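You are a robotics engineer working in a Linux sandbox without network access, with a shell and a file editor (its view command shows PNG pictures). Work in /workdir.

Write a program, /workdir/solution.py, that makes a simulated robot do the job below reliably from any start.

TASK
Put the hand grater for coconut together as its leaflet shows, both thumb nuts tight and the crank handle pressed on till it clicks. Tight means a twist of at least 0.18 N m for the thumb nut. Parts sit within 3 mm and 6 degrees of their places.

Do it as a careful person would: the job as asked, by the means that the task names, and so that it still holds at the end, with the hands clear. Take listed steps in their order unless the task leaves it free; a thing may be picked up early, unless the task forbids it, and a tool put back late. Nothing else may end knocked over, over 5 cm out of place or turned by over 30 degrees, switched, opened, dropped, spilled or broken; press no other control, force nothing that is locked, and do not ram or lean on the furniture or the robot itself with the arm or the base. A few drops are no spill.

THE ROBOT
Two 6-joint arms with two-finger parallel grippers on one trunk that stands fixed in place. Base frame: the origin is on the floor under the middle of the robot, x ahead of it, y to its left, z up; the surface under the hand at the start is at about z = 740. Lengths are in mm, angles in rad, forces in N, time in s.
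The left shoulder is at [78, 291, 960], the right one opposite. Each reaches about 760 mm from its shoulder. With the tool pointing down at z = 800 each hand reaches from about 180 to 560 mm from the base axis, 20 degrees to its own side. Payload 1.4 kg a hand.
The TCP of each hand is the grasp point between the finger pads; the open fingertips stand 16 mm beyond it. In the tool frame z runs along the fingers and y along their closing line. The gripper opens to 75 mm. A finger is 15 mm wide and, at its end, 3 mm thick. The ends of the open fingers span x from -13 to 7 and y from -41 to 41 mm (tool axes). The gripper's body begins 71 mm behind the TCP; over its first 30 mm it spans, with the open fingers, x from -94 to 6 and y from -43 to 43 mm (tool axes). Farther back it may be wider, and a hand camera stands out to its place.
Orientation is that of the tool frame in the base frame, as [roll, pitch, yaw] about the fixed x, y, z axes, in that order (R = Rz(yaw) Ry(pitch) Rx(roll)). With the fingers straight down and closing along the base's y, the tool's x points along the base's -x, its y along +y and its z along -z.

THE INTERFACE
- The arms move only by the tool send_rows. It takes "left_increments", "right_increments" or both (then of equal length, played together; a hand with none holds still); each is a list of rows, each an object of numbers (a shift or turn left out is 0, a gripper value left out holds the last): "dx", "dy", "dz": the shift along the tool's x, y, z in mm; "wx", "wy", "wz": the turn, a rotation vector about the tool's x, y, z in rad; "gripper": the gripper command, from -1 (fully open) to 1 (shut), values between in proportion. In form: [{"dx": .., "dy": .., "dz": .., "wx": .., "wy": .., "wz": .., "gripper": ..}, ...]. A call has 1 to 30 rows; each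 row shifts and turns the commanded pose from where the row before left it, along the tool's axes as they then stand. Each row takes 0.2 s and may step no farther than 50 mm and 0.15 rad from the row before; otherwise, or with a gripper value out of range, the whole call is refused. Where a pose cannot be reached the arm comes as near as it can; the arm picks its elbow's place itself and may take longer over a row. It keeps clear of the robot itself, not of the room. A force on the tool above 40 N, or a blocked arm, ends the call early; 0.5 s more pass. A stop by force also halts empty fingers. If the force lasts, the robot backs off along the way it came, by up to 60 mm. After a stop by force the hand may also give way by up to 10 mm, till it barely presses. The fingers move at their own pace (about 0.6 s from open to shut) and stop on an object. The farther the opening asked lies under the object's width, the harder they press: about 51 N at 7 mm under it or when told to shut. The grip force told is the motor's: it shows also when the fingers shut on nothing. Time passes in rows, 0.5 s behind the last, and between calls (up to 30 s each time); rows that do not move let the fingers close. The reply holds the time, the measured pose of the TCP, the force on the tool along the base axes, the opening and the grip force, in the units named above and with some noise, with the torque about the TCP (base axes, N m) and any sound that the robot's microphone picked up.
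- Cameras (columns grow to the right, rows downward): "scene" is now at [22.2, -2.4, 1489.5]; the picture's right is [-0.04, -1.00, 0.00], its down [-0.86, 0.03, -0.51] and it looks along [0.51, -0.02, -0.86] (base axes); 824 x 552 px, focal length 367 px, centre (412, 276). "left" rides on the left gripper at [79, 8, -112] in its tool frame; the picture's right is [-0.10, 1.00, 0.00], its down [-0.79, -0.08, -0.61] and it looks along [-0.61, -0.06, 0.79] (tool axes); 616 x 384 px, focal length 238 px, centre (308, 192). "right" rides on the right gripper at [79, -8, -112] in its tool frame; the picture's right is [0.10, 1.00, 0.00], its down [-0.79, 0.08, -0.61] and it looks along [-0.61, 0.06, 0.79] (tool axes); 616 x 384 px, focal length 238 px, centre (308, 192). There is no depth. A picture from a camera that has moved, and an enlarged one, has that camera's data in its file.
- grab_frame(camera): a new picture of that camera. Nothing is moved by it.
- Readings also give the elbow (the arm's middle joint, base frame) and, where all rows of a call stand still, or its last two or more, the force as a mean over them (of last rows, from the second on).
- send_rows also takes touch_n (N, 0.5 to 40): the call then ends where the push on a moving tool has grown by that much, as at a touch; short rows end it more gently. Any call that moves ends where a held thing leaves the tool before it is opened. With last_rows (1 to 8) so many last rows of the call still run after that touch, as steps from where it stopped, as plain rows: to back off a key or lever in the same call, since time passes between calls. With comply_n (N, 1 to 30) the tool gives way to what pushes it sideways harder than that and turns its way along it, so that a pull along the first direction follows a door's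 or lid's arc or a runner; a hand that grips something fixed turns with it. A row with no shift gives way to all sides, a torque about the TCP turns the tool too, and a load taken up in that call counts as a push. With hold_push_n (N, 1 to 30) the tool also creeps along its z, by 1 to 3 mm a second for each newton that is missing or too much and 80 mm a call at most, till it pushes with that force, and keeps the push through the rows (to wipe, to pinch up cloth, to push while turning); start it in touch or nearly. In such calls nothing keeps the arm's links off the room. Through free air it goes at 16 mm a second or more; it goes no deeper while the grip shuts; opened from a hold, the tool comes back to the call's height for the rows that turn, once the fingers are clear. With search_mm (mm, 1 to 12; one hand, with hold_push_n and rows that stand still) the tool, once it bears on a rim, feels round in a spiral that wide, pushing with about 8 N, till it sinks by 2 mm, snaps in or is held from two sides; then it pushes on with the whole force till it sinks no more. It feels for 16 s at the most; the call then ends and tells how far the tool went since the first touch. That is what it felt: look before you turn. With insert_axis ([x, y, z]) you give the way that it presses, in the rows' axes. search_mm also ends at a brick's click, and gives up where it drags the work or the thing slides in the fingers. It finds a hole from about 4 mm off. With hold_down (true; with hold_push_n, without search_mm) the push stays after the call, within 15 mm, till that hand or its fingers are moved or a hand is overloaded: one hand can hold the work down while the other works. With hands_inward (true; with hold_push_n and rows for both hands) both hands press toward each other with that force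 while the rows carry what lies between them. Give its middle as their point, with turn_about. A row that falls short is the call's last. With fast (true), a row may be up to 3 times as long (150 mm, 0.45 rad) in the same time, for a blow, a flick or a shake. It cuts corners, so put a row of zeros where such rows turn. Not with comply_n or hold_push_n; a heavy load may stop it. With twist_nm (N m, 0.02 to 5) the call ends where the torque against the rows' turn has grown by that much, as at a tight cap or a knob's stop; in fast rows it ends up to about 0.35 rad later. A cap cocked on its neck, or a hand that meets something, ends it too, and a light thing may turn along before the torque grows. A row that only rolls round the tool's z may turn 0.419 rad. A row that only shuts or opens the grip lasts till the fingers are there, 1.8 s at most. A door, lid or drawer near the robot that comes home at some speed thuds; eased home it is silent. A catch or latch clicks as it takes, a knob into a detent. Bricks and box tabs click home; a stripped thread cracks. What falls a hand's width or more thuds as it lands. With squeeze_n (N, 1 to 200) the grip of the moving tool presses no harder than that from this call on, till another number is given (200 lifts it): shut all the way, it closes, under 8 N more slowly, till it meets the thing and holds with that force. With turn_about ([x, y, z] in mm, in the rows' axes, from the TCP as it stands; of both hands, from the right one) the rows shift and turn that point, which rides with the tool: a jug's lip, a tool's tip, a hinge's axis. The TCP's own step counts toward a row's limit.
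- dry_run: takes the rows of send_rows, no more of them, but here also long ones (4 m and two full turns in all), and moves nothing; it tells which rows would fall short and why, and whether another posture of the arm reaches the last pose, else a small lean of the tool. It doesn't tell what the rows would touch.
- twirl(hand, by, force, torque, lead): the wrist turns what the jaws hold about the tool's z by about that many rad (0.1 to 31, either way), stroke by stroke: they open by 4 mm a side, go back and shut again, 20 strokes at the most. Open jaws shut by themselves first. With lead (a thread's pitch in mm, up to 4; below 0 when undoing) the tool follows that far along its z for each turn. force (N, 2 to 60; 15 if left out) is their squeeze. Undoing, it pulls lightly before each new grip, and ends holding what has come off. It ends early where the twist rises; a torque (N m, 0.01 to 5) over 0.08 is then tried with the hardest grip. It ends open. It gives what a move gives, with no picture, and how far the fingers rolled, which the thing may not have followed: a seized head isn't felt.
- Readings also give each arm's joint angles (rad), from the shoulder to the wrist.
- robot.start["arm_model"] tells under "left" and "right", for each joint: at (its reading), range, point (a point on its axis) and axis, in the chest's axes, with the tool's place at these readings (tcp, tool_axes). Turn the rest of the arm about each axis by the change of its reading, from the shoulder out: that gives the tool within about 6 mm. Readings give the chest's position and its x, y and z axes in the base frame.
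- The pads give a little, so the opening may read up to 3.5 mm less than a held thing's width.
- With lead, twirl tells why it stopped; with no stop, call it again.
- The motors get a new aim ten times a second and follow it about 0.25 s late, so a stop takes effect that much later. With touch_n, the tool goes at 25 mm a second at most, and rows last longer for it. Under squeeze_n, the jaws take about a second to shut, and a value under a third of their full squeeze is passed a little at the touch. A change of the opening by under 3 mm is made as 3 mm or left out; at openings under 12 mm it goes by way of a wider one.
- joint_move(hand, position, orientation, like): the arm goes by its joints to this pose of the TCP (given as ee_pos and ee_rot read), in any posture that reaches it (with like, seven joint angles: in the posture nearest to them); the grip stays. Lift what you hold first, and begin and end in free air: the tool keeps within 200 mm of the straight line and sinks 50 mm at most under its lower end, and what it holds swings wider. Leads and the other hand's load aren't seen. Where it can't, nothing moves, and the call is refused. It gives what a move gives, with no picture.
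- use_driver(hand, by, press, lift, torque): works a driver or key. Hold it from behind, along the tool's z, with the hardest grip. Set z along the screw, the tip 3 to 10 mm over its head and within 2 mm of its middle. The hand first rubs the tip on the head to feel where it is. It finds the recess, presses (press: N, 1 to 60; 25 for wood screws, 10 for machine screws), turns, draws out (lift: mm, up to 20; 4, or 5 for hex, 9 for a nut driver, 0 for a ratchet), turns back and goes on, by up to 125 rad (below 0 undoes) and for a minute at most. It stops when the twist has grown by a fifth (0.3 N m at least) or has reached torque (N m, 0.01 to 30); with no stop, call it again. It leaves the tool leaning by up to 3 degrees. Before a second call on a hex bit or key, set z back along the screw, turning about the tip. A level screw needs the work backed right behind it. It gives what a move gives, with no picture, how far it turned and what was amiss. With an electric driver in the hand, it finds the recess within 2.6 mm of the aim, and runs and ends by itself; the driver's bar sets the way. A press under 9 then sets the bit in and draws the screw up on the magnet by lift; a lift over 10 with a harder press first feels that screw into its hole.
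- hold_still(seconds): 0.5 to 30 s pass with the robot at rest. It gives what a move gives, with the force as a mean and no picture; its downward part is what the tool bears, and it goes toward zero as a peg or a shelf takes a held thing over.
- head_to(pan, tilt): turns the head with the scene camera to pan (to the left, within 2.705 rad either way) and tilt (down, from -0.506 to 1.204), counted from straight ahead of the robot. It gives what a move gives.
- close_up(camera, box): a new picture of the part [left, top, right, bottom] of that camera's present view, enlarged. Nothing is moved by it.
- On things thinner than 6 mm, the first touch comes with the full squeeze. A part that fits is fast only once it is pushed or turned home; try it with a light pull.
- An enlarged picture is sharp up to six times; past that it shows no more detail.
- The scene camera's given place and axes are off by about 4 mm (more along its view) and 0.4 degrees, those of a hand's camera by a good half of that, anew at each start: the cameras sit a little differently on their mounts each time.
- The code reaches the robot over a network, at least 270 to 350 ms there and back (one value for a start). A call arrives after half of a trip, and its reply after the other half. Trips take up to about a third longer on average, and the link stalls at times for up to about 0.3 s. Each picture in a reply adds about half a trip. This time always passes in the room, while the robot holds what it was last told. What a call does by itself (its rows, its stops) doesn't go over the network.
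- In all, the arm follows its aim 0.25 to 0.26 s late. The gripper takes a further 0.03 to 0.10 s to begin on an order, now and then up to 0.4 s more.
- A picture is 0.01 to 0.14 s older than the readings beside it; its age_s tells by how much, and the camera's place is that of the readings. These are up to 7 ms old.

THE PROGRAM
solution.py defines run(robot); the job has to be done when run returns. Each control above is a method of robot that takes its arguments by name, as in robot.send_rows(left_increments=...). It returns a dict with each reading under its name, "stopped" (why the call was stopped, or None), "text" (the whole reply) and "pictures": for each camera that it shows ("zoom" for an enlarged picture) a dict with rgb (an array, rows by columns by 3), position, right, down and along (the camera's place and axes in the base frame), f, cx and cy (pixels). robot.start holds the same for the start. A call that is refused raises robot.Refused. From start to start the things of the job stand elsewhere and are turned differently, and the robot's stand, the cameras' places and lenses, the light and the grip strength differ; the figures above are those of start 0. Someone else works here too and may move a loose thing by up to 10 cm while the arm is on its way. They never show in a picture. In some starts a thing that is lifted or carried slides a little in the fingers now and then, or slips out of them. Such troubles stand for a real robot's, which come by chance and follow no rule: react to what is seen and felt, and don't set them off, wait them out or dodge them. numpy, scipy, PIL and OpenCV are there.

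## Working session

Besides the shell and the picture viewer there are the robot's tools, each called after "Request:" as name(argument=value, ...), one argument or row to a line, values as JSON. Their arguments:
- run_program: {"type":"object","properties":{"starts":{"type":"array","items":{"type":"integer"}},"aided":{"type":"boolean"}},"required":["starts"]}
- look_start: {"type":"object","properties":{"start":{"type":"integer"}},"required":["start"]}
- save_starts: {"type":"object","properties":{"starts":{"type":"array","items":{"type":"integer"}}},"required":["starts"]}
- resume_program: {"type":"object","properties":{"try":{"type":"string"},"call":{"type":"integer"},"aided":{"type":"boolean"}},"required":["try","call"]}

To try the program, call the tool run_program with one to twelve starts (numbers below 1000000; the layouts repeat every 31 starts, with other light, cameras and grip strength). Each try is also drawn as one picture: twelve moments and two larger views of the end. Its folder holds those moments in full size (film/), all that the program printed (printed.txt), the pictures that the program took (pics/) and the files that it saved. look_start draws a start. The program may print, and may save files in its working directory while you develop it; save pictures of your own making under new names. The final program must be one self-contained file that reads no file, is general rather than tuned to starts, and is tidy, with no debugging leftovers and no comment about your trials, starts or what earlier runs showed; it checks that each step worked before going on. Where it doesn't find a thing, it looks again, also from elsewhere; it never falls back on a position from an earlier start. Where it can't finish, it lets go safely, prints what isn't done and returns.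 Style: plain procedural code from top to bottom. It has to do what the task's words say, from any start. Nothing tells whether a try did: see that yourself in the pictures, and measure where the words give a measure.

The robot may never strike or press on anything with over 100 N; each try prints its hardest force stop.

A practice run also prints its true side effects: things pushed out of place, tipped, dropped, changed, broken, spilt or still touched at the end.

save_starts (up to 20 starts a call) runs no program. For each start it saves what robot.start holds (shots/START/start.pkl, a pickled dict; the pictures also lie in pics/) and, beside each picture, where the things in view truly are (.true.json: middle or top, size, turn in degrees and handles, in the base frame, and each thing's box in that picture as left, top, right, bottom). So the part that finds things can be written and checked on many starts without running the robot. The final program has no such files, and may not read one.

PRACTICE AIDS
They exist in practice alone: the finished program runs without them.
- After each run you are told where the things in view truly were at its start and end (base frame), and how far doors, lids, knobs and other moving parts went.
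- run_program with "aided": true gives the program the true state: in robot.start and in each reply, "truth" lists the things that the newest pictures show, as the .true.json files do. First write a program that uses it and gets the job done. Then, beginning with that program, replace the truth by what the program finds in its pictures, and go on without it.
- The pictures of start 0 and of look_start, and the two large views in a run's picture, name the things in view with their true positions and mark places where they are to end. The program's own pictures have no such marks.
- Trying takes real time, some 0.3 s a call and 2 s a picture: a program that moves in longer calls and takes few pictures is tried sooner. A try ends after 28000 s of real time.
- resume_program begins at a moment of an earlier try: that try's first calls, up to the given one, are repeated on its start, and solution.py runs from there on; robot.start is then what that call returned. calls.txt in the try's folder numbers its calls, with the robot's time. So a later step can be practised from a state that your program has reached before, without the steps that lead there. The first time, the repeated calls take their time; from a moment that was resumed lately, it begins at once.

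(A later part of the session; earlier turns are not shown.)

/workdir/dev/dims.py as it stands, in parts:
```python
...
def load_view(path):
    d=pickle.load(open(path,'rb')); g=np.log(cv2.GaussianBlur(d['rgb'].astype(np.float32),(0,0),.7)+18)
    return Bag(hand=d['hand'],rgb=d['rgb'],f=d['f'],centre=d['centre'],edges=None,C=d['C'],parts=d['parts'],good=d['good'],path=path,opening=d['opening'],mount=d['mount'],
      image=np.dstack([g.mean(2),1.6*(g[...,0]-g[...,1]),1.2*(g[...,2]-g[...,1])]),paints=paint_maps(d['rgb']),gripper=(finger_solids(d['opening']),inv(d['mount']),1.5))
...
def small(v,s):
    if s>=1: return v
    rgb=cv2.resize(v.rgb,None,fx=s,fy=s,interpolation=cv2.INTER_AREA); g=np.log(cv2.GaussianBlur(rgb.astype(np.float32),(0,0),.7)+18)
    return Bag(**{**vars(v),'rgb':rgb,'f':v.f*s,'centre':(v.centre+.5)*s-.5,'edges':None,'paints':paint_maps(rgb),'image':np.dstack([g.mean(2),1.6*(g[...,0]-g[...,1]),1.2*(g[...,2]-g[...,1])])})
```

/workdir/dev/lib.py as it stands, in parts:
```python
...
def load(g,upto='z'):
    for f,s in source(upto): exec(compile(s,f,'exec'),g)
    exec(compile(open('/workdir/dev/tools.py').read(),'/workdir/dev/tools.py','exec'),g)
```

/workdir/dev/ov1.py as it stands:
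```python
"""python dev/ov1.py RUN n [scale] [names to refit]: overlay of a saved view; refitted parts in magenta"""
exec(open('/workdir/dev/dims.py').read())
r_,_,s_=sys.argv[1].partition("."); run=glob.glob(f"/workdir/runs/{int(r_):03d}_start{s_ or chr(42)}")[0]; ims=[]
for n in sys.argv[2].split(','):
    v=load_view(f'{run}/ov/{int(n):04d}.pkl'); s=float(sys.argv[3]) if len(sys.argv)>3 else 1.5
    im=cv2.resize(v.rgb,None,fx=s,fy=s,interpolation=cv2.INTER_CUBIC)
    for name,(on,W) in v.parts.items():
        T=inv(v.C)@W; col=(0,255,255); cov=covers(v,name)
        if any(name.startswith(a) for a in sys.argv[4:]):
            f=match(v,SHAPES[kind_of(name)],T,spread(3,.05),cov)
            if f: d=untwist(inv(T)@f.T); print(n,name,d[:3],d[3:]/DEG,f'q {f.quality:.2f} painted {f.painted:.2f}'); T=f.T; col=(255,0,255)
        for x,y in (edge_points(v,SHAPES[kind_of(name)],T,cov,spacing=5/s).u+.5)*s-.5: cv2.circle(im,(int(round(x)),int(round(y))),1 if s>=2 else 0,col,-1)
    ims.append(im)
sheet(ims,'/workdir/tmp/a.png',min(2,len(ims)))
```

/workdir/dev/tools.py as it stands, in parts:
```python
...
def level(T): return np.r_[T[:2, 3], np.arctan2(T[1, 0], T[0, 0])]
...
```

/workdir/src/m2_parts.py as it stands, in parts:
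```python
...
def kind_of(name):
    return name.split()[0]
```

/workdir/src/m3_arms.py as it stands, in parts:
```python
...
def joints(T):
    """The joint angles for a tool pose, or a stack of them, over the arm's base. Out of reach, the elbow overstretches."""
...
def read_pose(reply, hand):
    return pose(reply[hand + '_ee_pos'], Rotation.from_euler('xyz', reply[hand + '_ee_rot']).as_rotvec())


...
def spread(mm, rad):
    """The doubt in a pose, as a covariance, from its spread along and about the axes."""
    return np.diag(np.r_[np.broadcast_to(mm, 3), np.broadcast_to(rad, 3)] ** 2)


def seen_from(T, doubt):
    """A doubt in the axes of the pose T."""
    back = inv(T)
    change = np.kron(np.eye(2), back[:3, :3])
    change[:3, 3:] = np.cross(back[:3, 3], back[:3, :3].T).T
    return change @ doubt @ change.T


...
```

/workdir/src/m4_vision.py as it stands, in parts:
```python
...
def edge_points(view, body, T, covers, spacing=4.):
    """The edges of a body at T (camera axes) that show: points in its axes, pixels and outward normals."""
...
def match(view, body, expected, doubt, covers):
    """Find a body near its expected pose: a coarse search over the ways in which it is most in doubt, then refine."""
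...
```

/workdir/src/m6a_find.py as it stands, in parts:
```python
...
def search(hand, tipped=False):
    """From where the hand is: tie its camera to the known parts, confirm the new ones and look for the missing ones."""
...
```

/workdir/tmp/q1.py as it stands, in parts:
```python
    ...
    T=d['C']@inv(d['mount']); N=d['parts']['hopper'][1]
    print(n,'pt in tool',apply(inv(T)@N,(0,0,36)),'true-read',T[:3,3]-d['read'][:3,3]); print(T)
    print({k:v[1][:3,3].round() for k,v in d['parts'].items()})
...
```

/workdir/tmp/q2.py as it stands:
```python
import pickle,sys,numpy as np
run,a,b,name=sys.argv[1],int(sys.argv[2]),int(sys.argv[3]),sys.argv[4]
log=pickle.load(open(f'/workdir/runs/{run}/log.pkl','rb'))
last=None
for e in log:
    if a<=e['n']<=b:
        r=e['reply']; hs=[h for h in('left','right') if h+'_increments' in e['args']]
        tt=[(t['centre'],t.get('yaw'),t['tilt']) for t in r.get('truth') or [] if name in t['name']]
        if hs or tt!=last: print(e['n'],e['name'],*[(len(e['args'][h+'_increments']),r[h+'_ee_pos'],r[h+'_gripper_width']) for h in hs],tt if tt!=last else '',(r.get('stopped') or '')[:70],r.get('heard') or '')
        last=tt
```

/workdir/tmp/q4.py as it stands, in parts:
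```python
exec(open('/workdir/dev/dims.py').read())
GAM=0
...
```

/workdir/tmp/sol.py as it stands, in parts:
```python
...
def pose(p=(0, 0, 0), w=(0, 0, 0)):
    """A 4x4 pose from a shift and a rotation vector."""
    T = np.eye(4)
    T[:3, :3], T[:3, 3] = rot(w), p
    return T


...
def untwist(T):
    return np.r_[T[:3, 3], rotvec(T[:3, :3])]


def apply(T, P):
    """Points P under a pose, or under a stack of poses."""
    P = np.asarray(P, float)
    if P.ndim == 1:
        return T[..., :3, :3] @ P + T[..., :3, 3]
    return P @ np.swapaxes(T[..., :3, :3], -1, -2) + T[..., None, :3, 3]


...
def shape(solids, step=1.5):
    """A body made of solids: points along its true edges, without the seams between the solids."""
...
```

```bash
cd /workdir; sed -n 459,520p runs/037_start12/dbg.txt | cut -c1-260; python tmp/q2.py 037_start12 352 380 "" | cut -c1-400 | tail -12
```

```text
[351|698] PLAN nut 2 left 1.46 [-0.45 -1.67 20.   -1.64  2.14  0.44] [-60.   -55.   137.     0.     0.     3.14]
[352|702] send_rows {'left_increments': 14} pos [469.6 224.3 872.1] F [-0.9  0.3 -0.1] M [-0.01  0.01  0.  ] w 41.9 g 0.0  left joints allow a turn about the tool's z of: [3.665, -0.349]
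[353|702] look left ('nut 2',) ok=True f=724 1.4s corr 2.5mm 0.50deg fra 172/76/100/2.0 cra 24/74/100/0.9 nut2 79/76/87/1.5
[354|704] send_rows {'left_increments': 3} pos [469.8 224.3 803.4] F [ 1.4 -2.  -0.9] M [-0.01  0.01 -0.01] w 41.9 g 0.0  left joints allow a turn about the tool's z of: [3.84, -0.349]
[355|704] look left ('nut 2',) ok=True f=720 1.2s corr 0.9mm 0.11deg fra 218/63/100/1.7 cra 67/56/84/1.9! nut2 69/78/90/1.9
[356|708] send_rows {'left_increments': 10} pos [472.6 239.9 778.2] F [-0.6  0.5 -0.5] M [ 0.02  0.02 -0.01] w 41.9 g 0.1  left joints allow a turn about the tool's z of: [3.665, -0.524]
[357|708] look left ('nut 2',) ok=True f=721 1.2s corr 0.6mm 0.13deg fra 202/63/100/1.8 cra 47/55/66/1.4! nut2 68/75/87/1.9
[357|708] reach 20 [-1.46  0.21  1.22] [-0.04 -0.26 -0.21]
[358|711] send_rows {'left_increments': 10} pos [477.  252.  763.1] F [0.  0.8 1.8] M [0.02 0.01 0.05] w 41.9 g 0.1  left joints allow a turn about the tool's z of: [3.665, -0.524]
[359|713] send_rows {'left_increments': 1, 'squeeze_n': 200} pos [476.1 251.9 763.1] F [0.9 0.1 1.7] M [0.01 0.03 0.  ] w 25.4 g 59.2  left joints allow a turn about the tool's z of: [3.665, -0.524]
[360|714] hold_still {'seconds': 0.5} 
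[361|716] send_rows {'left_increments': 3} pos [473.5 252.6 794.4] F [ 0.9 -0.4 -1.1] M [ 0.01 -0.03  0.  ] w 25.4 g 58.8  left joints allow a turn about the tool's z of: [3.665, -0.524]
[362|716] look left ('nut 2',) ok=True f=724 1.8s corr 1.1mm 0.33deg fra 218/77/99/2.2 pan 26/53/46/1.1! nut2 49/81/82/0.4
[363|722] send_rows {'left_increments': 22} pos [628.2 361.9 921.6] F [5.1 0.4 0.6] M [-0.02  0.04  0.04] w 25.4 g 59.2  left joints allow a turn about the tool's z of: [1.571, -2.443]
[364|725] send_rows {'left_increments': 9} pos [630.8 362.6 936.9] F [ 3.   0.9 -0.2] M [-0.03  0.02 -0.06] w 25.4 g 58.9  left joints allow a turn about the tool's z of: [1.571, -2.443]
[365|725] look left ('nut 2', 'frame') ok=True f=238 1.6s corr 9.9mm 1.19deg fra 117/58/9/3.1! hop 367/76/100/2.2 pan 58/85/90/1.9 rol 49/84/98/0.9 nut2 48/75/100/0.4
[365|725] mouth 11.0
[366|728] send_rows {'left_increments': 10} pos [633.  352.1 920.4] F [0.9 0.1 0.3] M [-0.03  0.01  0.  ] w 25.4 g 58.8  left joints allow a turn about the tool's z of: [1.571, -2.443]
[367|728] look left ('nut 2', 'frame') ok=True f=238 1.4s corr 0.6mm 0.28deg fra 12/72/100/0.4 hop 382/75/99/1.6 rol 26/86/85/0.7 nut2 48/81/100/0.3
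[367|728] line up [-0.97 -0.23  8.99] [ 0.17  0.21 -0.44]
[368|732] send_rows {'left_increments': 9} pos [632.2 353.2 920.4] F [-0.9 -0.2 -1.7] M [-0.01  0.   -0.01] w 25.4 g 58.3  left joints allow a turn about the tool's z of: [1.571, -2.443]
[369|732] look left ('nut 2', 'frame') ok=True f=238 1.9s corr 0.4mm 0.11deg hop 385/75/98/0.9 rol 25/86/96/0.7 nut2 48/76/100/0.3
[369|732] line up [0.4  0.27 9.19] [ 0.23 -0.06 -0.02]
[370|736] send_rows {'left_increments': 11} pos [633.  352.1 916.1] F [-0.6 -0.6  0.1] M [-0.01 -0.01  0.01] w 25.4 g 58.6  left joints allow a turn about the tool's z of: [1.571, -2.443]
[371|736] look left ('nut 2', 'frame') ok=True f=238 1.7s corr 1.2mm 0.15deg hop 384/76/99/1.4 rol 26/86/73/0.6 nut2 48/79/100/0.2
[371|736] advance 0 1 [-0.3  -1.19  5.71] [-0.41  0.2   0.08]
[372|739] send_rows {'left_increments': 9} pos [633.5 350.8 909.9] F [2.  0.6 1.7] M [ 0.02 -0.1   0.  ] w 25.4 g 59.0  left joints allow a turn about the tool's z of: [1.571, -2.443]
[373|739] look left ('nut 2', 'frame') ok=True f=238 1.8s corr 0.9mm 0.05deg hop 376/75/98/1.5 rol 26/86/88/0.5 nut2 49/75/100/0.2
[373|739] advance 0 2 [-0.77 -1.61 -0.49] [-0.15  0.26  0.1 ]
[374|741] send_rows {'left_increments': 1} pos [633.5 351.6 910.9] F [ 3.4  0.5 -0.8] M [ 0.03 -0.04  0.01] w 25.4 g 58.7  left joints allow a turn about the tool's z of: [1.571, -2.443]
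[375|742] send_rows {'left_increments': 1} pos [634.9 351.3 913.7] F [1.9 0.7 0.6] M [ 0.01  0.   -0.02] w 35.5 g 0.1  left joints allow a turn about the tool's z of: [1.571, -2.443]
[376|744] send_rows {'left_increments': 4} pos [618.9 353.7 937.8] F [ 5.1  1.1 -0.3] M [ 0.02 -0.03 -0.01] w 35.5 g 0.1  left joints allow a turn about the tool's z of: [1.571, -2.443]
[376|744] STROKES left 345 295 [-7.06  0.   24.27  0.    2.09  0.  ]
[377|750] send_rows {'left_increments': 25} pos [622.2 314.  922.1] F [-3.7  1.4 -0.5] M [-0.03 -0.01 -0.02] w 41.4 g 0.0  left joints allow a turn about the tool's z of: [0.175, -0.524]
[378|750] look left ('nut 2', 'frame') ok=False f=347 1.7s corr 4.1mm 0.54deg fra 230/36/58/3.6! hop 319/32/54/3.5! rol 76/32/0/3.0! blo1 142/40/17/2.7! nut1 34/24/0/0.6! nut2 53/57/36/3.2!
[378|750] TROUBLE nut 2 the left camera does not find the nut 2 and frame
[379|752] send_rows {'left_increments': 1} pos [622.4 313.2 925.3] F [-3.6  1.3 -0.8] M [-0.01 -0.02  0.01] w 41.4 g 0.1  left joints allow a turn about the tool's z of: [0.175, -0.524]
[380|753] send_rows {'left_increments': 1} pos [621.4 313.6 920.3] F [ 2.3 -0.5  1.4] M [ 0.04 -0.01  0.  ] w 55.5 g 0.0  left joints allow a turn about the tool's z of: [0.175, -0.524]
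[381|754] send_rows {'left_increments': 1} pos [620.  317.1 920.9] F [-3.9  1.5 -0.9] M [-0.05 -0.01 -0.04] w 55.5 g 0.0  left joints allow a turn about the tool's z of: [0.175, -0.524]
[382|761] send_rows {'left_increments': 30} pos [ 384.   323.7 1009. ] F [ 0.8 -0.7  0.1] M [-0.01  0.    0.  ] w 0.0 g 45.5  left joints allow a turn about the tool's z of: [0.349, -3.84]
[383|763] send_rows {'left_increments': 3} pos [ 454.6  330.2 1011.4] F [-1.4  0.9 -0.5] M [ 0.   -0.03  0.03] w 0.0 g 45.3  left joints allow a turn about the tool's z of: [0.349, -3.84]
[384|763] look left ('nut 2',) ok=True f=720 1.3s corr 4.1mm 0.37deg hop 240/74/97/2.3 pan 14/86/100/0.6 rol 29/85/100/0.9 nut2 92/65/100/1.5
[385|771] send_rows {'left_increments': 30} pos [ 428.8  416.8 1010.9] F [-0.6 -0.8  1.7] M [ 0.03  0.01 -0.04] w 0.0 g 45.6  left joints allow a turn about the tool's z of: [3.84, -0.349]
[386|771] look left ('frame',) ok=True f=542 1.3s corr 2.5mm 0.55deg fra 321/76/93/1.7 hop 664/68/100/2.1 pan 208/74/95/1.7 rol 34/78/100/0.9 nut1 78/79/94/0.8
[386|771] STROKES left 345 295 [-7.06  0.   24.27  0.    2.09  0.  ]
[387|776] send_rows {'left_increments': 18} pos [623.  316.3 930. ] F [-4.7  2.5 -0.7] M [-0.07 -0.04 -0.01] w 42.1 g 0.1  left joints allow a turn about the tool's z of: [0.0, -0.524]
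[388|776] look left ('nut 2', 'frame') ok=False f=362 2.0s corr 1.3mm 0.35deg fra 206/21/35/3.1! hop 320/19/43/0.4! rol 39/38/0/3.0! blo1 213/23/18/1.9! nut1 31/65/0/3.2! nut2 59/54/17/2.8!
[388|776] TROUBLE nut 2 the left camera does not find the nut 2 and frame
[389|778] send_rows {'left_increments': 1} pos [622.8 315.6 929. ] F [-5.3  2.2 -0.8] M [-0.01 -0.06  0.02] w 42.1 g 0.1  left joints allow a turn about the tool's z of: [0.0, -0.524]
[390|780] send_rows {'left_increments': 1} pos [622.  316.4 926.9] F [-1.5  0.1 -0.4] M [-0.04  0.    0.05] w 56.2 g 0.1  left joints allow a turn about the tool's z of: [0.0, -0.524]
[391|781] send_rows {'left_increments': 2} pos [619.6 318.6 920.8] F [ 1.9 -0.8  0.9] M [ 0.01  0.04 -0.01] w 56.2 g 0.0  left joints allow a turn about the tool's z of: [0.0, -0.524]
[392|788] send_rows {'left_increments': 30} pos [ 383.2  324.6 1010. ] F [ 0.8 -0.6  0.9] M [0.   0.   0.01] w 0.0 g 42.0  left joints allow a turn about the tool's z of: [0.349, -3.84]
[393|789] send_rows {'left_increments': 3} pos [ 452.3  331.5 1012. ] F [-1.7 -0.8 -0.4] M [-0.04 -0.03 -0.02] w 0.0 g 42.5  left joints allow a turn about the tool's z of: [0.349, -3.84]
[394|789] look left ('nut 2',) ok=True f=724 1.4s corr 3.3mm 0.23deg hop 249/74/98/2.1 pan 18/86/100/0.5 rol 33/86/100/0.7 nut2 93/65/100/1.2
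[395|797] send_rows {'left_increments': 30} pos [ 429.6  415.2 1010.4] F [-1.3 -1.  -0.7] M [ 0.02  0.03 -0.02] w 0.0 g 42.2  left joints allow a turn about the tool's z of: [3.84, -0.349]
[396|797] look left ('frame',) ok=True f=546 1.5s corr 2.7mm 0.55deg fra 311/76/99/1.2 hop 672/67/100/1.1 pan 211/79/94/1.1 rol 32/82/100/0.2 nut1 78/78/85/0.8
[396|797] STROKES left 345 295 [-7.06  0.   24.27  0.    2.09  0.  ]
[397|802] send_rows {'left_increments': 18} pos [620.3 315.8 931.5] F [-4.4  1.3  0. ] M [-0.05 -0.07  0.05] w 42.1 g 0.1  left joints allow a turn about the tool's z of: [0.0, -0.524]
[398|802] look left ('nut 2', 'frame') ok=False f=354 1.8s corr 1.9mm 0.39deg fra 188/23/40/2.6! hop 304/24/40/3.0! rol 40/36/0/2.3! blo1 218/24/16/0.9! nut1 34/60/0/2.4! nut2 62/53/11/2.9!
[398|802] TROUBLE nut 2 the left camera does not find the nut 2 and frame
[399|805] send_rows {'left_increments': 1} pos [625.8 314.4 933. ] F [-6.6  3.  -2.2] M [-0.01 -0.1   0.  ] w 42.1 g 0.1  left joints allow a turn about the tool's z of: [0.0, -0.524]
[400|806] send_rows {'left_increments': 1} pos [619.7 315.4 912.2] F [-5.4  1.8 -2.3] M [-0.04 -0.08  0.01] w 56.2 g 0.1  left joints allow a turn about the tool's z of: [0.0, -0.524]Traceback (most recent call last):
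  File "/workdir/tmp/q2.py", line 8, in <module>
    tt=[(t['centre'],t.get('yaw'),t['tilt']) for t in r.get('truth') or [] if name in t['name']]
                                  ~^^^^^^^^
KeyError: 'tilt'
```

```bash
cd /workdir; python dev/ov1.py 37.12 374,378,388,418 1.2; ls runs/037_start12/ov | tr '\n' ' ' | cut -c1-2000 | tail -c 700; ls runs/037_start12/film
```

```text
jpg 0230.pkl 0233.jpg 0233.pkl 0235.jpg 0235.pkl 0237.jpg 0237.pkl 0239.jpg 0239.pkl 0241.jpg 0241.pkl 0245.jpg 0245.pkl 0247.jpg 0247.pkl 0249.jpg 0249.pkl 0251.jpg 0251.pkl 0253.jpg 0253.pkl 0258.jpg 0258.pkl 0261.jpg 0261.pkl 0263.jpg 0263.pkl 0265.jpg 0265.pkl 0267.jpg 0267.pkl 0269.jpg 0269.pkl 0273.jpg 0273.pkl 0275.jpg 0275.pkl 0277.jpg 0277.pkl 0279.jpg 0279.pkl 0281.jpg 0281.pkl 0286.jpg 0286.pkl 0289.jpg 0289.pkl 0291.jpg 0291.pkl 0293.jpg 0293.pkl 0298.jpg 0298.pkl 0300.jpg 0300.pkl 0308.jpg 0308.pkl 0316.jpg 0316.pkl 0324.jpg 0324.pkl 0332.jpg 0332.pkl 0340.jpg 0340.pkl 0348.jpg 0348.pkl 0353.jpg 0353.pkl 0355.jpg 0355.pkl 0357.jpg 0357.pkl 0362.jpg 0362.pkl 0365.jpg 0365.pkl 03
00_0s.png
01_41s.png
02_74s.png
03_115s.png
04_160s.png
05_224s.png
06_283s.png
07_397s.png
08_546s.png
09_716s.png
10_797s.png
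11_894s.pngTraceback (most recent call last):
  File "/workdir/dev/ov1.py", line 5, in <module>
    v=load_view(f'{run}/ov/{int(n):04d}.pkl'); s=float(sys.argv[3]) if len(sys.argv)>3 else 1.5
  File "<string>", line 5, in load_view
FileNotFoundError: [Errno 2] No such file or directory: '/workdir/runs/037_start12/ov/0374.pkl'
```

View /workdir/runs/037_start12/film.png

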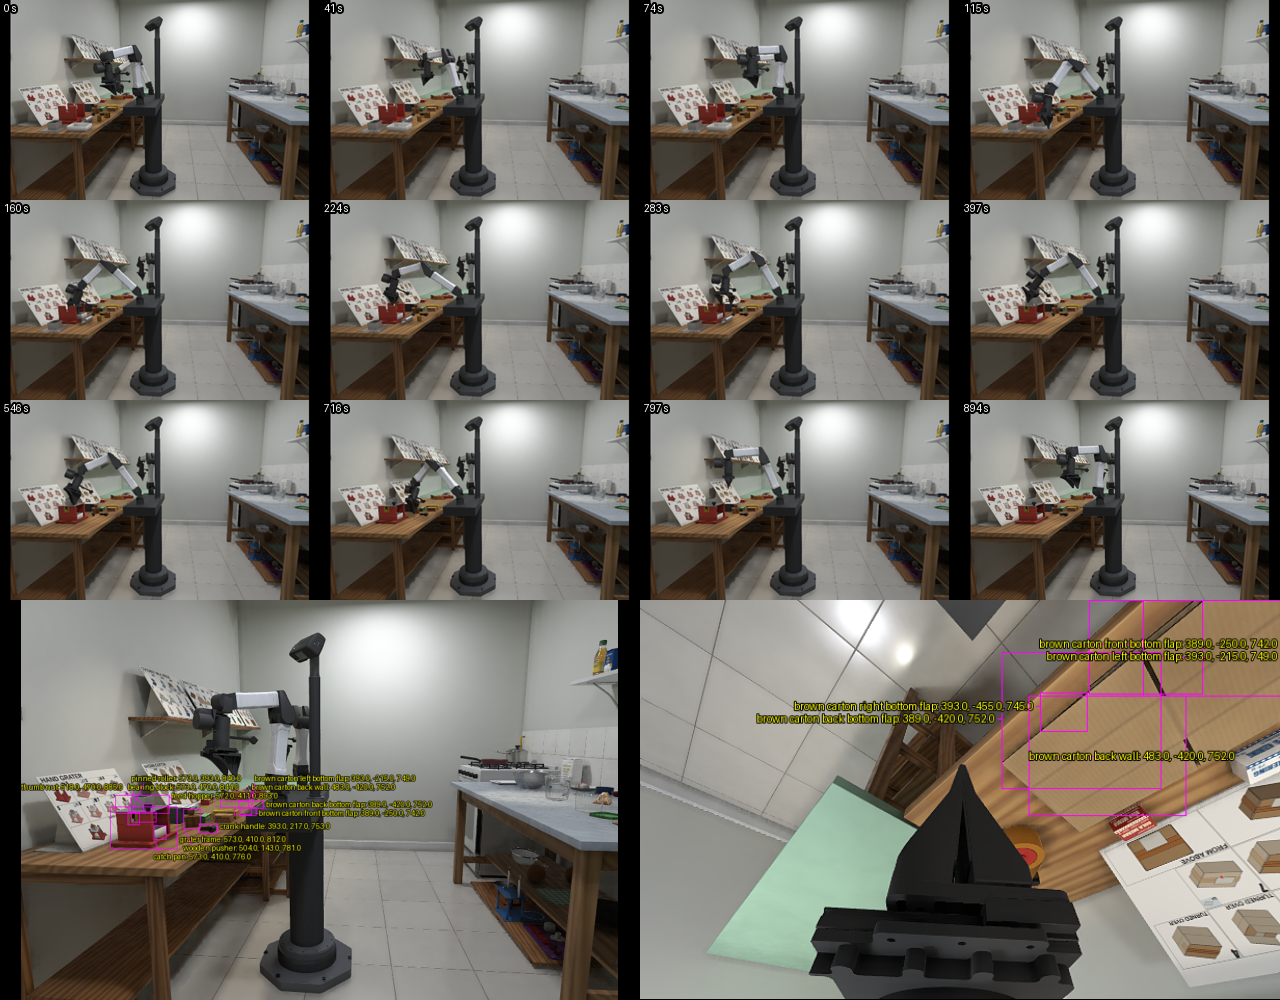

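```bash
cd /workdir; python dev/ov1.py 37.12 373,378,388,418 1.2
```

```text
(no output)
```

View /workdir/tmp/a.png

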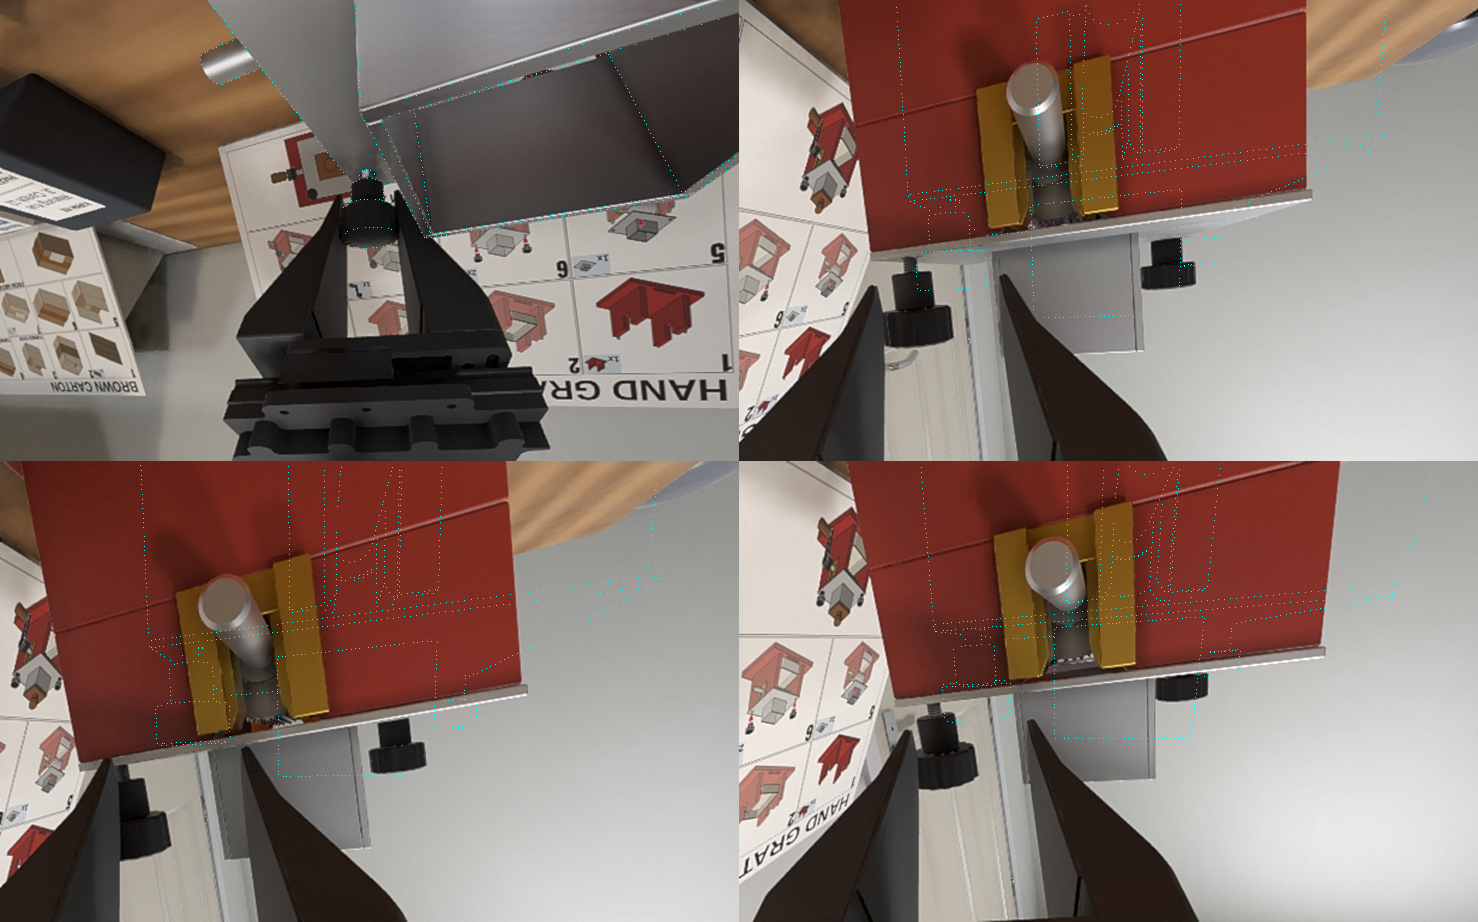

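```bash
cd /workdir; cat dev/offline.py; cat dev/dims.py | head -30; cat > tmp/q6.py <<'E'
exec(open('/workdir/dev/offline.py').read())
run=sys.argv[1]; hand=sys.argv[2]
log=pickle.load(open(f'/workdir/runs/{run}/log.pkl','rb'))
for e in log:
    if e['n'] in map(int,sys.argv[3].split(',')) and hand+'_ee_pos' in e['reply']:
        r=e['reply']; T=read_pose(r,hand); q=joints(inv(ARM_BASE[hand])@T)
        print(e['n'],q/DEG,np.array(r[hand+'_joint angles'])/DEG, r[hand+'_ft_force'],r[hand+'_torque'], 'z',T[:3,2])
E
python tmp/q6.py 037_start12 left 297,363,372,376,377,379,380,381,387,397,417; python tmp/q6.py 037_start3 left 352,353,354,355,356,357;  python tmp/q6.py 037_start3 right 438,439,440,442,452,454,455,456,457
```

```text
import sys; sys.path.insert(0,'/workdir/dev'); import lib; lib.load(globals())
import glob
def things_of(s):
    th={}
    for f in glob.glob(f'/workdir/shots/{s}/pics/*.true.json'):
        for t in json.load(open(f))['things']: th[(t['name'],tuple(t.get('centre',())))]=t
    return list(th.values())
class Fake:
    Refused=ValueError
    def __init__(s,k): s.start=pickle.load(open(f'/workdir/shots/{k}/start.pkl','rb'))
def setup(k):
    begin(Fake(k)); th=things_of(k); from_truth(th); ground_from_truth(th)
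def label_image(view):
    """paint index per pixel by painter's order; -1 none"""
    lab=np.full(view.rgb.shape[:2],-1,np.int16); items=[]
    for n,p in now.parts.items():
        T=inv(camera(view.hand))@where(n)
        for s in p.shape.solids:
            C=apply(T,s.corners)
            if C[:,2].min()>20: items.append((norm(C.mean(0)),C,PAINTS.index(s.paint)+10*NAMES.index(n)))
    for s in view.gripper[0]: items.append((0,apply(view.gripper[1],s.corners),-2))
    for d,C,k in sorted(items,key=lambda i:-i[0]): cv2.fillConvexPoly(lab,cv2.convexHull(np.int32(np.clip(project(view,C),-5000,5000)*8)),int(k),shift=3)
    return lab
"""refit part dimensions on saved views (ov/*.pkl)"""
import sys; sys.path.insert(0,'/workdir/dev'); import lib; lib.load(globals())
import glob
def load_view(path):
    d=pickle.load(open(path,'rb')); g=np.log(cv2.GaussianBlur(d['rgb'].astype(np.float32),(0,0),.7)+18)
    return Bag(hand=d['hand'],rgb=d['rgb'],f=d['f'],centre=d['centre'],edges=None,C=d['C'],parts=d['parts'],good=d['good'],path=path,opening=d['opening'],mount=d['mount'],
      image=np.dstack([g.mean(2),1.6*(g[...,0]-g[...,1]),1.2*(g[...,2]-g[...,1])]),paints=paint_maps(d['rgb']),gripper=(finger_solids(d['opening']),inv(d['mount']),1.5))
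def covers(v,name): return [v.gripper]+[(SHAPES[kind_of(n)].solids,inv(v.C)@T,1.) for n,(on,T) in v.parts.items() if n!=name]
def fit_dims(views,name,make,par,steps,rounds=2,doubt=np.diag(np.r_[[1.5]*3,[.01]*3]**2),width=1.):
    Ts=[inv(v.C)@v.parts[name][1] for v in views]; cov=[covers(v,name) for v in views]
    def score(par):
        b=shape(make(**par)); tot=cnt=0
        for v,T,c in zip(views,Ts,cov):
            p=edge_points(v,b,T,c)
            if len(p.u)<12: continue
            o,s=edges_near(v,p,3); tot+=(s*np.exp(-.5*(o/width)**2)).max(1).sum(); cnt+=len(o)
        return tot/cnt
    for r in range(rounds):
        b=shape(make(**par))
        for i,v in enumerate(views):
            f=refine(v,b,Ts[i],Ts[i],doubt,cov[i])
            if f: Ts[i]=f.T
        for k,vals in steps.items():
            sc=[score({**par,k:par[k]+d}) for d in vals]; print(k,[f'{par[k]+d:.1f}:{s:.3f}' for d,s in zip(vals,sc)],flush=True); par[k]+=vals[int(np.argmax(sc))]
    return par,Ts
def small(v,s):
    if s>=1: return v
    rgb=cv2.resize(v.rgb,None,fx=s,fy=s,interpolation=cv2.INTER_AREA); g=np.log(cv2.GaussianBlur(rgb.astype(np.float32),(0,0),.7)+18)
    return Bag(**{**vars(v),'rgb':rgb,'f':v.f*s,'centre':(v.centre+.5)*s-.5,'edges':None,'paints':paint_maps(rgb),'image':np.dstack([g.mean(2),1.6*(g[...,0]-g[...,1]),1.2*(g[...,2]-g[...,1])])})
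297 [ 16.04  25.88  86.09  36.82 -19.   -32.25] [-16.1   25.9    0.    86.12  36.78 108.98  32.31] [-0.8, 0.4, -0.4] [-0.02, 0.01, -0.05] z [ 0.38  0.45 -0.81]
363 [ 7.28 52.07 45.89 50.2   9.11 21.27] [ -7.28  52.2    0.    45.72  50.31  80.9  -21.31] [5.1, 0.4, 0.6] [-0.02, 0.04, 0.04] z [ 0.54 -0.09 -0.84]
372 [ 6.43 49.43 54.43 41.54 10.09 20.91] [ -6.42  49.5    0.    54.37  41.6   79.93 -20.91] [2.0, 0.6, 1.7] [0.02, -0.1, 0.0] z [ 0.58 -0.11 -0.81]
376 [ 6.94 45.02 55.88 44.58 10.35 21.29] [ -6.88  44.98   0.    55.98  44.52  79.7  -21.31] [5.1, 1.1, -0.3] [0.02, -0.03, -0.01] z [ 0.58 -0.11 -0.81]
377 [-11.19  62.81  33.9   67.98 -60.11 -79.46] [ 11.17  62.68   0.    33.98  67.9  150.11  79.41] [-3.7, 1.4, -0.5] [-0.03, -0.01, -0.02] z [ 0.3   0.82 -0.48]
379 [-11.26  62.93  32.92  68.75 -60.04 -79.63] [ 11.17  62.8    0.    33.17  68.53 150.11  79.53] [-3.6, 1.3, -0.8] [-0.01, -0.02, 0.01] z [ 0.3   0.82 -0.48]
380 [-11.24  63.27  33.31  68.65 -60.08 -79.57] [ 11.17  63.2    0.    33.52  68.41 150.11  79.41] [2.3, -0.5, 1.4] [0.04, -0.01, 0.0] z [ 0.29  0.83 -0.48]
381 [-10.94  63.51  32.67  69.49 -60.19 -79.39] [ 10.89  63.31   0.    33.12  69.21 150.17  79.3 ] [-3.9, 1.5, -0.9] [-0.05, -0.01, -0.04] z [ 0.29  0.83 -0.48]
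387 [-10.92  63.31  31.12  70.   -60.04 -80.05] [ 10.89  63.48   0.    30.83  70.19 150.11  79.98] [-4.7, 2.5, -0.7] [-0.07, -0.04, -0.01] z [ 0.3   0.83 -0.48]
397 [-11.01  62.68  31.89  70.37 -59.95 -80.18] [ 11.    62.68   0.    31.8   70.47 149.89  80.21] [-4.4, 1.3, 0.0] [-0.05, -0.07, 0.05] z [ 0.29  0.82 -0.48]
417 [-13.29  63.    38.02  66.51 -70.34 -83.3 ] [ 13.18  62.91   0.    38.22  66.29 160.43  83.19] [-5.0, 2.2, -1.1] [-0.04, -0.06, 0.01] z [ 0.29  0.9  -0.33]
352 [ 50.89  -5.54 102.68  80.28  -0.07  -0.7 ] [-50.99  -5.61   0.   102.67  80.21  90.01   0.57] [-0.8, -0.1, 0.6] [0.03, -0.01, 0.02] z [ 0.03  0.04 -1.  ]
353 [-52.61  64.16  41.8   42.89 -66.47 -54.37] [ 52.6   64.29   0.    41.48  42.97 156.42  54.37] [-0.9, 2.6, -0.5] [0.0, 0.0, -0.01] z [ 0.85  0.39 -0.34]
355 [-48.95  68.13  35.85  39.7  -64.24 -47.64] [ 48.87  68.01   0.    36.1   39.59 154.18  47.61] [-3.3, 3.4, -0.2] [0.03, 0.01, 0.05] z [ 0.85  0.4  -0.35]
357 [-22.64  65.9   40.72  35.7   63.59  48.93] [ 22.69  65.78   0.    40.79  35.58  26.41 -48.82] [-3.0, 0.9, 0.4] [0.02, -0.06, 0.07] z [-0.09 -0.93 -0.35]
438 [  6.41  42.98  76.91  10.68 -21.21 -21.4 ] [  6.42  42.91   0.    77.01  10.6   68.81 -21.43] [-0.7, -0.4, -0.2] [-0.01, -0.03, 0.0] z [ 0.66  0.44 -0.61]
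439 [  4.74  37.15  82.15  12.15 -22.38 -22.57] [  4.81  37.18   0.    82.1   12.2   67.61 -22.57] [2.0, 0.1, -0.5] [0.02, -0.05, 0.0] z [ 0.66  0.44 -0.61]
440 [ -3.95  64.93  30.75  62.66 -55.27 -71.5 ] [ -3.9   65.09   0.    30.48  62.91  34.72 -71.62] [-5.7, 1.3, 0.0] [0.0, -0.06, 0.01] z [ 0.27  0.81 -0.53]
442 [ -3.98  65.67  30.54  63.57 -55.35 -71.67] [ -3.9   65.6    0.    30.71  63.43  34.72 -71.62] [5.1, -1.4, -0.5] [0.07, 0.02, 0.06] z [ 0.25  0.81 -0.53]
452 [ -5.74  60.53  47.66  46.62 -65.29 -67.82] [ -5.67  60.5    0.    47.61  46.58  24.69 -67.78] [-3.8, 1.0, 0.1] [0.04, -0.03, 0.03] z [ 0.27  0.89 -0.38]
455 [ -3.29  61.05  50.2   38.52 -63.83 -61.95] [ -3.32  60.91   0.    50.48  38.22  26.18 -61.82] [1.5, -0.3, -0.6] [0.01, 0.0, 0.03] z [ 0.27  0.88 -0.38]
457 [ 11.9   34.89 107.41 -34.81   4.6   -1.67] [ 11.8   34.89   0.   107.37 -34.78  94.42  -1.72] [0.2, -0.3, -1.4] [0.0, -0.02, 0.05] z [ 0.95  0.12 -0.3 ]
```

```bash
cd /workdir; sed -n 470,500p runs/037_start3/dbg.txt | cut -c1-200 | grep look; sed -n 572,606p runs/037_start3/dbg.txt | cut -c1-200 | grep look; cat > tmp/q7.py <<'E'
exec(open('/workdir/dev/dims.py').read())
run=sys.argv[1]
for n in sys.argv[2].split(','):
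    v0=load_view(f'/workdir/runs/{run}/ov/{int(n):04d}.pkl'); d=pickle.load(open(v0.path,'rb'))
    F=v0.parts['frame'][1]
    solids=[]
    for name,(on,W) in v0.parts.items():
        if on=='table' and name!='frame': continue
        S=inv(F)@W
        for s in SHAPES[kind_of(name)].solids:
            solids.append(Bag(**{**vars(s),'a':apply(S,s.a),'b':apply(S,s.b),'n1':s.n1@S[:3,:3].T,'n2':s.n2@S[:3,:3].T,'normals':s.normals@S[:3,:3].T,'offsets':s.offsets+s.normals@S[:3,:3].T@S[:3,3],'corners':apply(S,s.corners),'middle':apply(S,s.middle)}))
    body=shape(solids)
    T0=inv(v0.C)@F; best=None
    rng=np.random.default_rng(0)
    # doubt: rotation about wrist point
    Wp=apply(inv(v0.mount),-TCP)
    A=inv(pose(Wp))@T0
    D=seen_from(A,spread(5,.1))
    v=small(v0,.25); f=match(v,body,T0,D,[v.gripper])
    T=f.T
    for s in (.5,1):
        v=small(v0,s); f=match(v,body,T,seen_from(A,spread(2,.012)),[v.gripper]); T=f.T
    C=F@inv(T); tool_true=C@inv(v0.mount); tool_est=v0.C@inv(v0.mount)
    qr=joints(inv(ARM_BASE[v0.hand])@d['read'])
    print(n,'q',f.quality,'est-read',(joints(inv(ARM_BASE[v0.hand])@tool_est)-qr)/DEG,'true-read',(joints(inv(ARM_BASE[v0.hand])@tool_true)-qr)/DEG,'read',qr/DEG, 'tool err',untwist(inv(tool_est)@tool_true)/np.r_[1,1,1,DEG,DEG,DEG])
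    im=v0.rgb.copy()
    for x,y in edge_points(v0,body,T,[v0.gripper]).u: im[int(round(y)),int(round(x))]=(0,255,255)
    cv2.imwrite('/workdir/tmp/a.png',im[...,::-1])
E
python tmp/q7.py 037_start12 373,418,388,378
```

```text
[354|610] look left ('nut 1', 'frame') ok=True f=380 1.3s corr 12.0mm 0.83deg fra 215/81/86/2.9 hop 407/80/100/2.0 pan 163/70/95/3.0 rol 193/78/61/1.5 blo1 130/77/59/0.8 blo2 72/79/50/0.7 nut1 69/82/1
[356|614] look left ('nut 1', 'frame') ok=True f=363 1.3s corr 0.2mm 0.13deg fra 117/81/79/1.1 hop 380/77/100/2.4 pan 167/67/86/1.7 rol 195/77/62/1.1 blo1 139/76/37/1.0 blo2 72/75/47/0.3 nut1 67/82/99
[364|647] look left ('nut 1', 'frame') ok=True f=359 1.3s corr 0.9mm 0.10deg fra 125/77/77/0.8 hop 411/80/100/2.6 pan 172/66/84/1.1 rol 194/78/61/0.8 blo1 139/75/40/1.1 blo2 70/77/49/0.4 nut1 68/81/97
[372|680] look left ('nut 1', 'frame') ok=True f=363 1.3s corr 0.6mm 0.32deg fra 123/80/85/1.4 hop 368/77/100/1.2 pan 165/67/90/2.0 rol 196/77/61/1.0 blo1 140/80/39/1.0 blo2 70/76/54/0.3 nut1 67/82/97
[441|895] look right ('nut 2', 'frame') ok=False f=419 1.9s corr 1.9mm 0.33deg fra 212/51/73/4.7! hop 340/37/43/3.5! rol 70/39/16/2.2! blo1 231/44/31/2.7! nut2 65/52/14/1.6!
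[447|908] look right ('nut 2',) ok=False f=720 1.5s corr 1.8mm 0.24deg fra 32/85/97/0.5 hop 195/80/98/1.9 rol 50/83/100/0.8 blo1 76/80/86/1.2 nut2 96/37/62/3.1!
[449|915] look right ('nut 2',) ok=True f=720 2.2s corr 3.5mm 0.39deg fra 199/76/68/2.6 hop 487/71/100/3.0 rol 53/74/72/0.9 blo1 159/75/98/1.4 nut2 80/73/100/2.9
[451|922] look right ('frame',) ok=True f=444 1.5s corr 2.6mm 0.32deg fra 359/77/99/0.6 hop 447/72/100/2.5 pan 155/66/90/0.6 rol 17/52/100/0.6! pus 26/54/100/0.8! cra 81/80/98/1.5 nut1 71/78/100/1.5 n
[454|931] look right ('nut 2', 'frame') ok=True f=394 1.5s corr 2.7mm 0.45deg fra 138/81/95/0.6 hop 295/80/100/1.7 rol 68/74/84/1.6 blo1 269/77/90/0.5 nut2 58/70/88/1.7
[456|935] look right ('nut 2', 'frame') ok=True f=377 1.5s corr 0.7mm 0.06deg fra 94/84/97/0.7 hop 258/79/94/2.4 rol 73/80/67/1.4 blo1 233/77/97/0.9 nut2 54/74/93/2.1
[464|955] look right ('nut 2', 'frame') ok=False f=409 1.6s corr 1.0mm 0.26deg fra 134/84/95/0.9 hop 343/80/100/2.2 rol 76/76/78/0.9 blo1 270/76/92/0.5 nut2 59/28/0/2.0!
373 q 0.7643925521163148 est-read [  1.76   6.68 -12.02  11.73   0.88  -0.74] true-read [  1.79   6.9  -12.47  12.07   0.95  -0.71] read [ 6.43 49.43 54.43 41.54 10.09 20.91] tool err [ 0.02  0.11  0.02  0.09  0.08 -0.02]
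418 q 0.6547325289611187 est-read [ 1.86  5.31 -9.74  6.69  0.69  2.08] true-read [ 3.22 -1.58  6.32 -2.16  5.44  6.26] read [-13.29  63.    38.02  66.51 -70.34 -83.3 ] tool err [19.79 18.06 10.52 -0.47  4.69  3.93]
388 q 0.43097510367904673 est-read [  1.79   9.09 -31.51  12.04   0.72   0.75] true-read [  1.45  10.92 -44.65  18.72   8.15  -2.17] read [-10.92  63.31  31.12  70.   -60.04 -80.05] tool err [36.65  9.8  -3.28 -3.27  8.08  4.31]
378 q 0.7057067768514559 est-read [  1.85  10.36 -30.29  13.61   0.75   0.87] true-read [1.84 1.7  1.2  3.22 0.8  2.18] read [-11.19  62.81  33.9   67.98 -60.11 -79.46] tool err [17.08 15.38  8.09 -1.13  0.29  3.28]
```

```bash
cd /workdir; cat > tmp/f1.py <<'E'
exec(open('/workdir/dev/offline.py').read())
import re
data=[]
for run in sorted(glob.glob('runs/037_start*')):
    log=pickle.load(open(run+'/log.pkl','rb'))
    tf={}; last=None
    for e in log:
        for t in e['reply'].get('truth') or []:
            if t['name']=='grater frame' and 'centre' in t: last=(*t['centre'][:2],t['yaw'])
        tf[e['n']]=last
    looks={}
    for l in open(run+'/dbg.txt'):
        m=re.match(r'\[(\d+)\|\d+\] look ',l)
        if m: looks[int(m[1])]=l
    for f in sorted(glob.glob(run+'/ov/*.pkl')):
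        n=int(f[-8:-4]); d=pickle.load(open(f,'rb'))
        if 'frame' not in d['parts'] or n not in looks: continue
        cnt=0
        for nm in('fra','hop'):
            m=re.search(nm+r' (\d+)/(\d+)/\d+/[\d.]+(!?)',looks[n])
            if m and not m[3] and int(m[2])>66 and (nm=='fra' or d['parts']['hopper'][0]=='frame'): cnt+=int(m[1])
        if cnt<250 or not tf.get(n): continue
        held=[k for k,(on,_) in d['parts'].items() if on==d['hand']]
        data.append(dict(run=run[5:],n=n,hand=d['hand'],q=joints(inv(ARM_BASE[d['hand']])@d['read']),CF=inv(d['parts']['frame'][1])@d['C'],F=d['parts']['frame'][1],mount=d['mount'],truth=tf[n],held=held[0] if held else None))
    r=[x for x in data if x['run']==run[5:]]
    print(run,len(r),sum(x['hand']=='left' for x in r),sorted(set(x['truth'] for x in r)),level(r[-1]['F'])*(1,1,1/DEG),r[-1]['F'][2,3])
pickle.dump(data,open('tmp/flex.pkl','wb'))
E
python tmp/f1.py
```

```text
runs/037_start0 104 58 [(530.0, -22.0, 92.0)] [528.16 -22.61  93.23] 741.0567047212886
runs/037_start1 106 56 [(503.0, 27.0, -85.0)] [506.08  36.15  96.02] 740.0181493138447
runs/037_start12 69 68 [(573.0, 410.0, -90.0)] [568.04 424.49  90.57] 740.489175477649
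runs/037_start3 127 12 [(599.0, -131.0, 79.0)] [ 597.53 -141.58   77.5 ] 740.338331624268
runs/037_start5 131 64 [(534.0, -2.0, -98.0)] [536.25   0.89  83.31] 740.1131254466219
runs/037_start6 64 50 [(547.0, 63.0, -87.0)] [549.29  64.92  93.69] 740.1293752822588
runs/037_start8 114 74 [(573.0, 10.0, -90.0)] [573.93   3.26  89.09] 740.6932040506056
runs/037_start9 80 19 [(494.0, -94.0, -100.0)] [ 491.42 -102.77   78.3 ] 740.1785059091678
```

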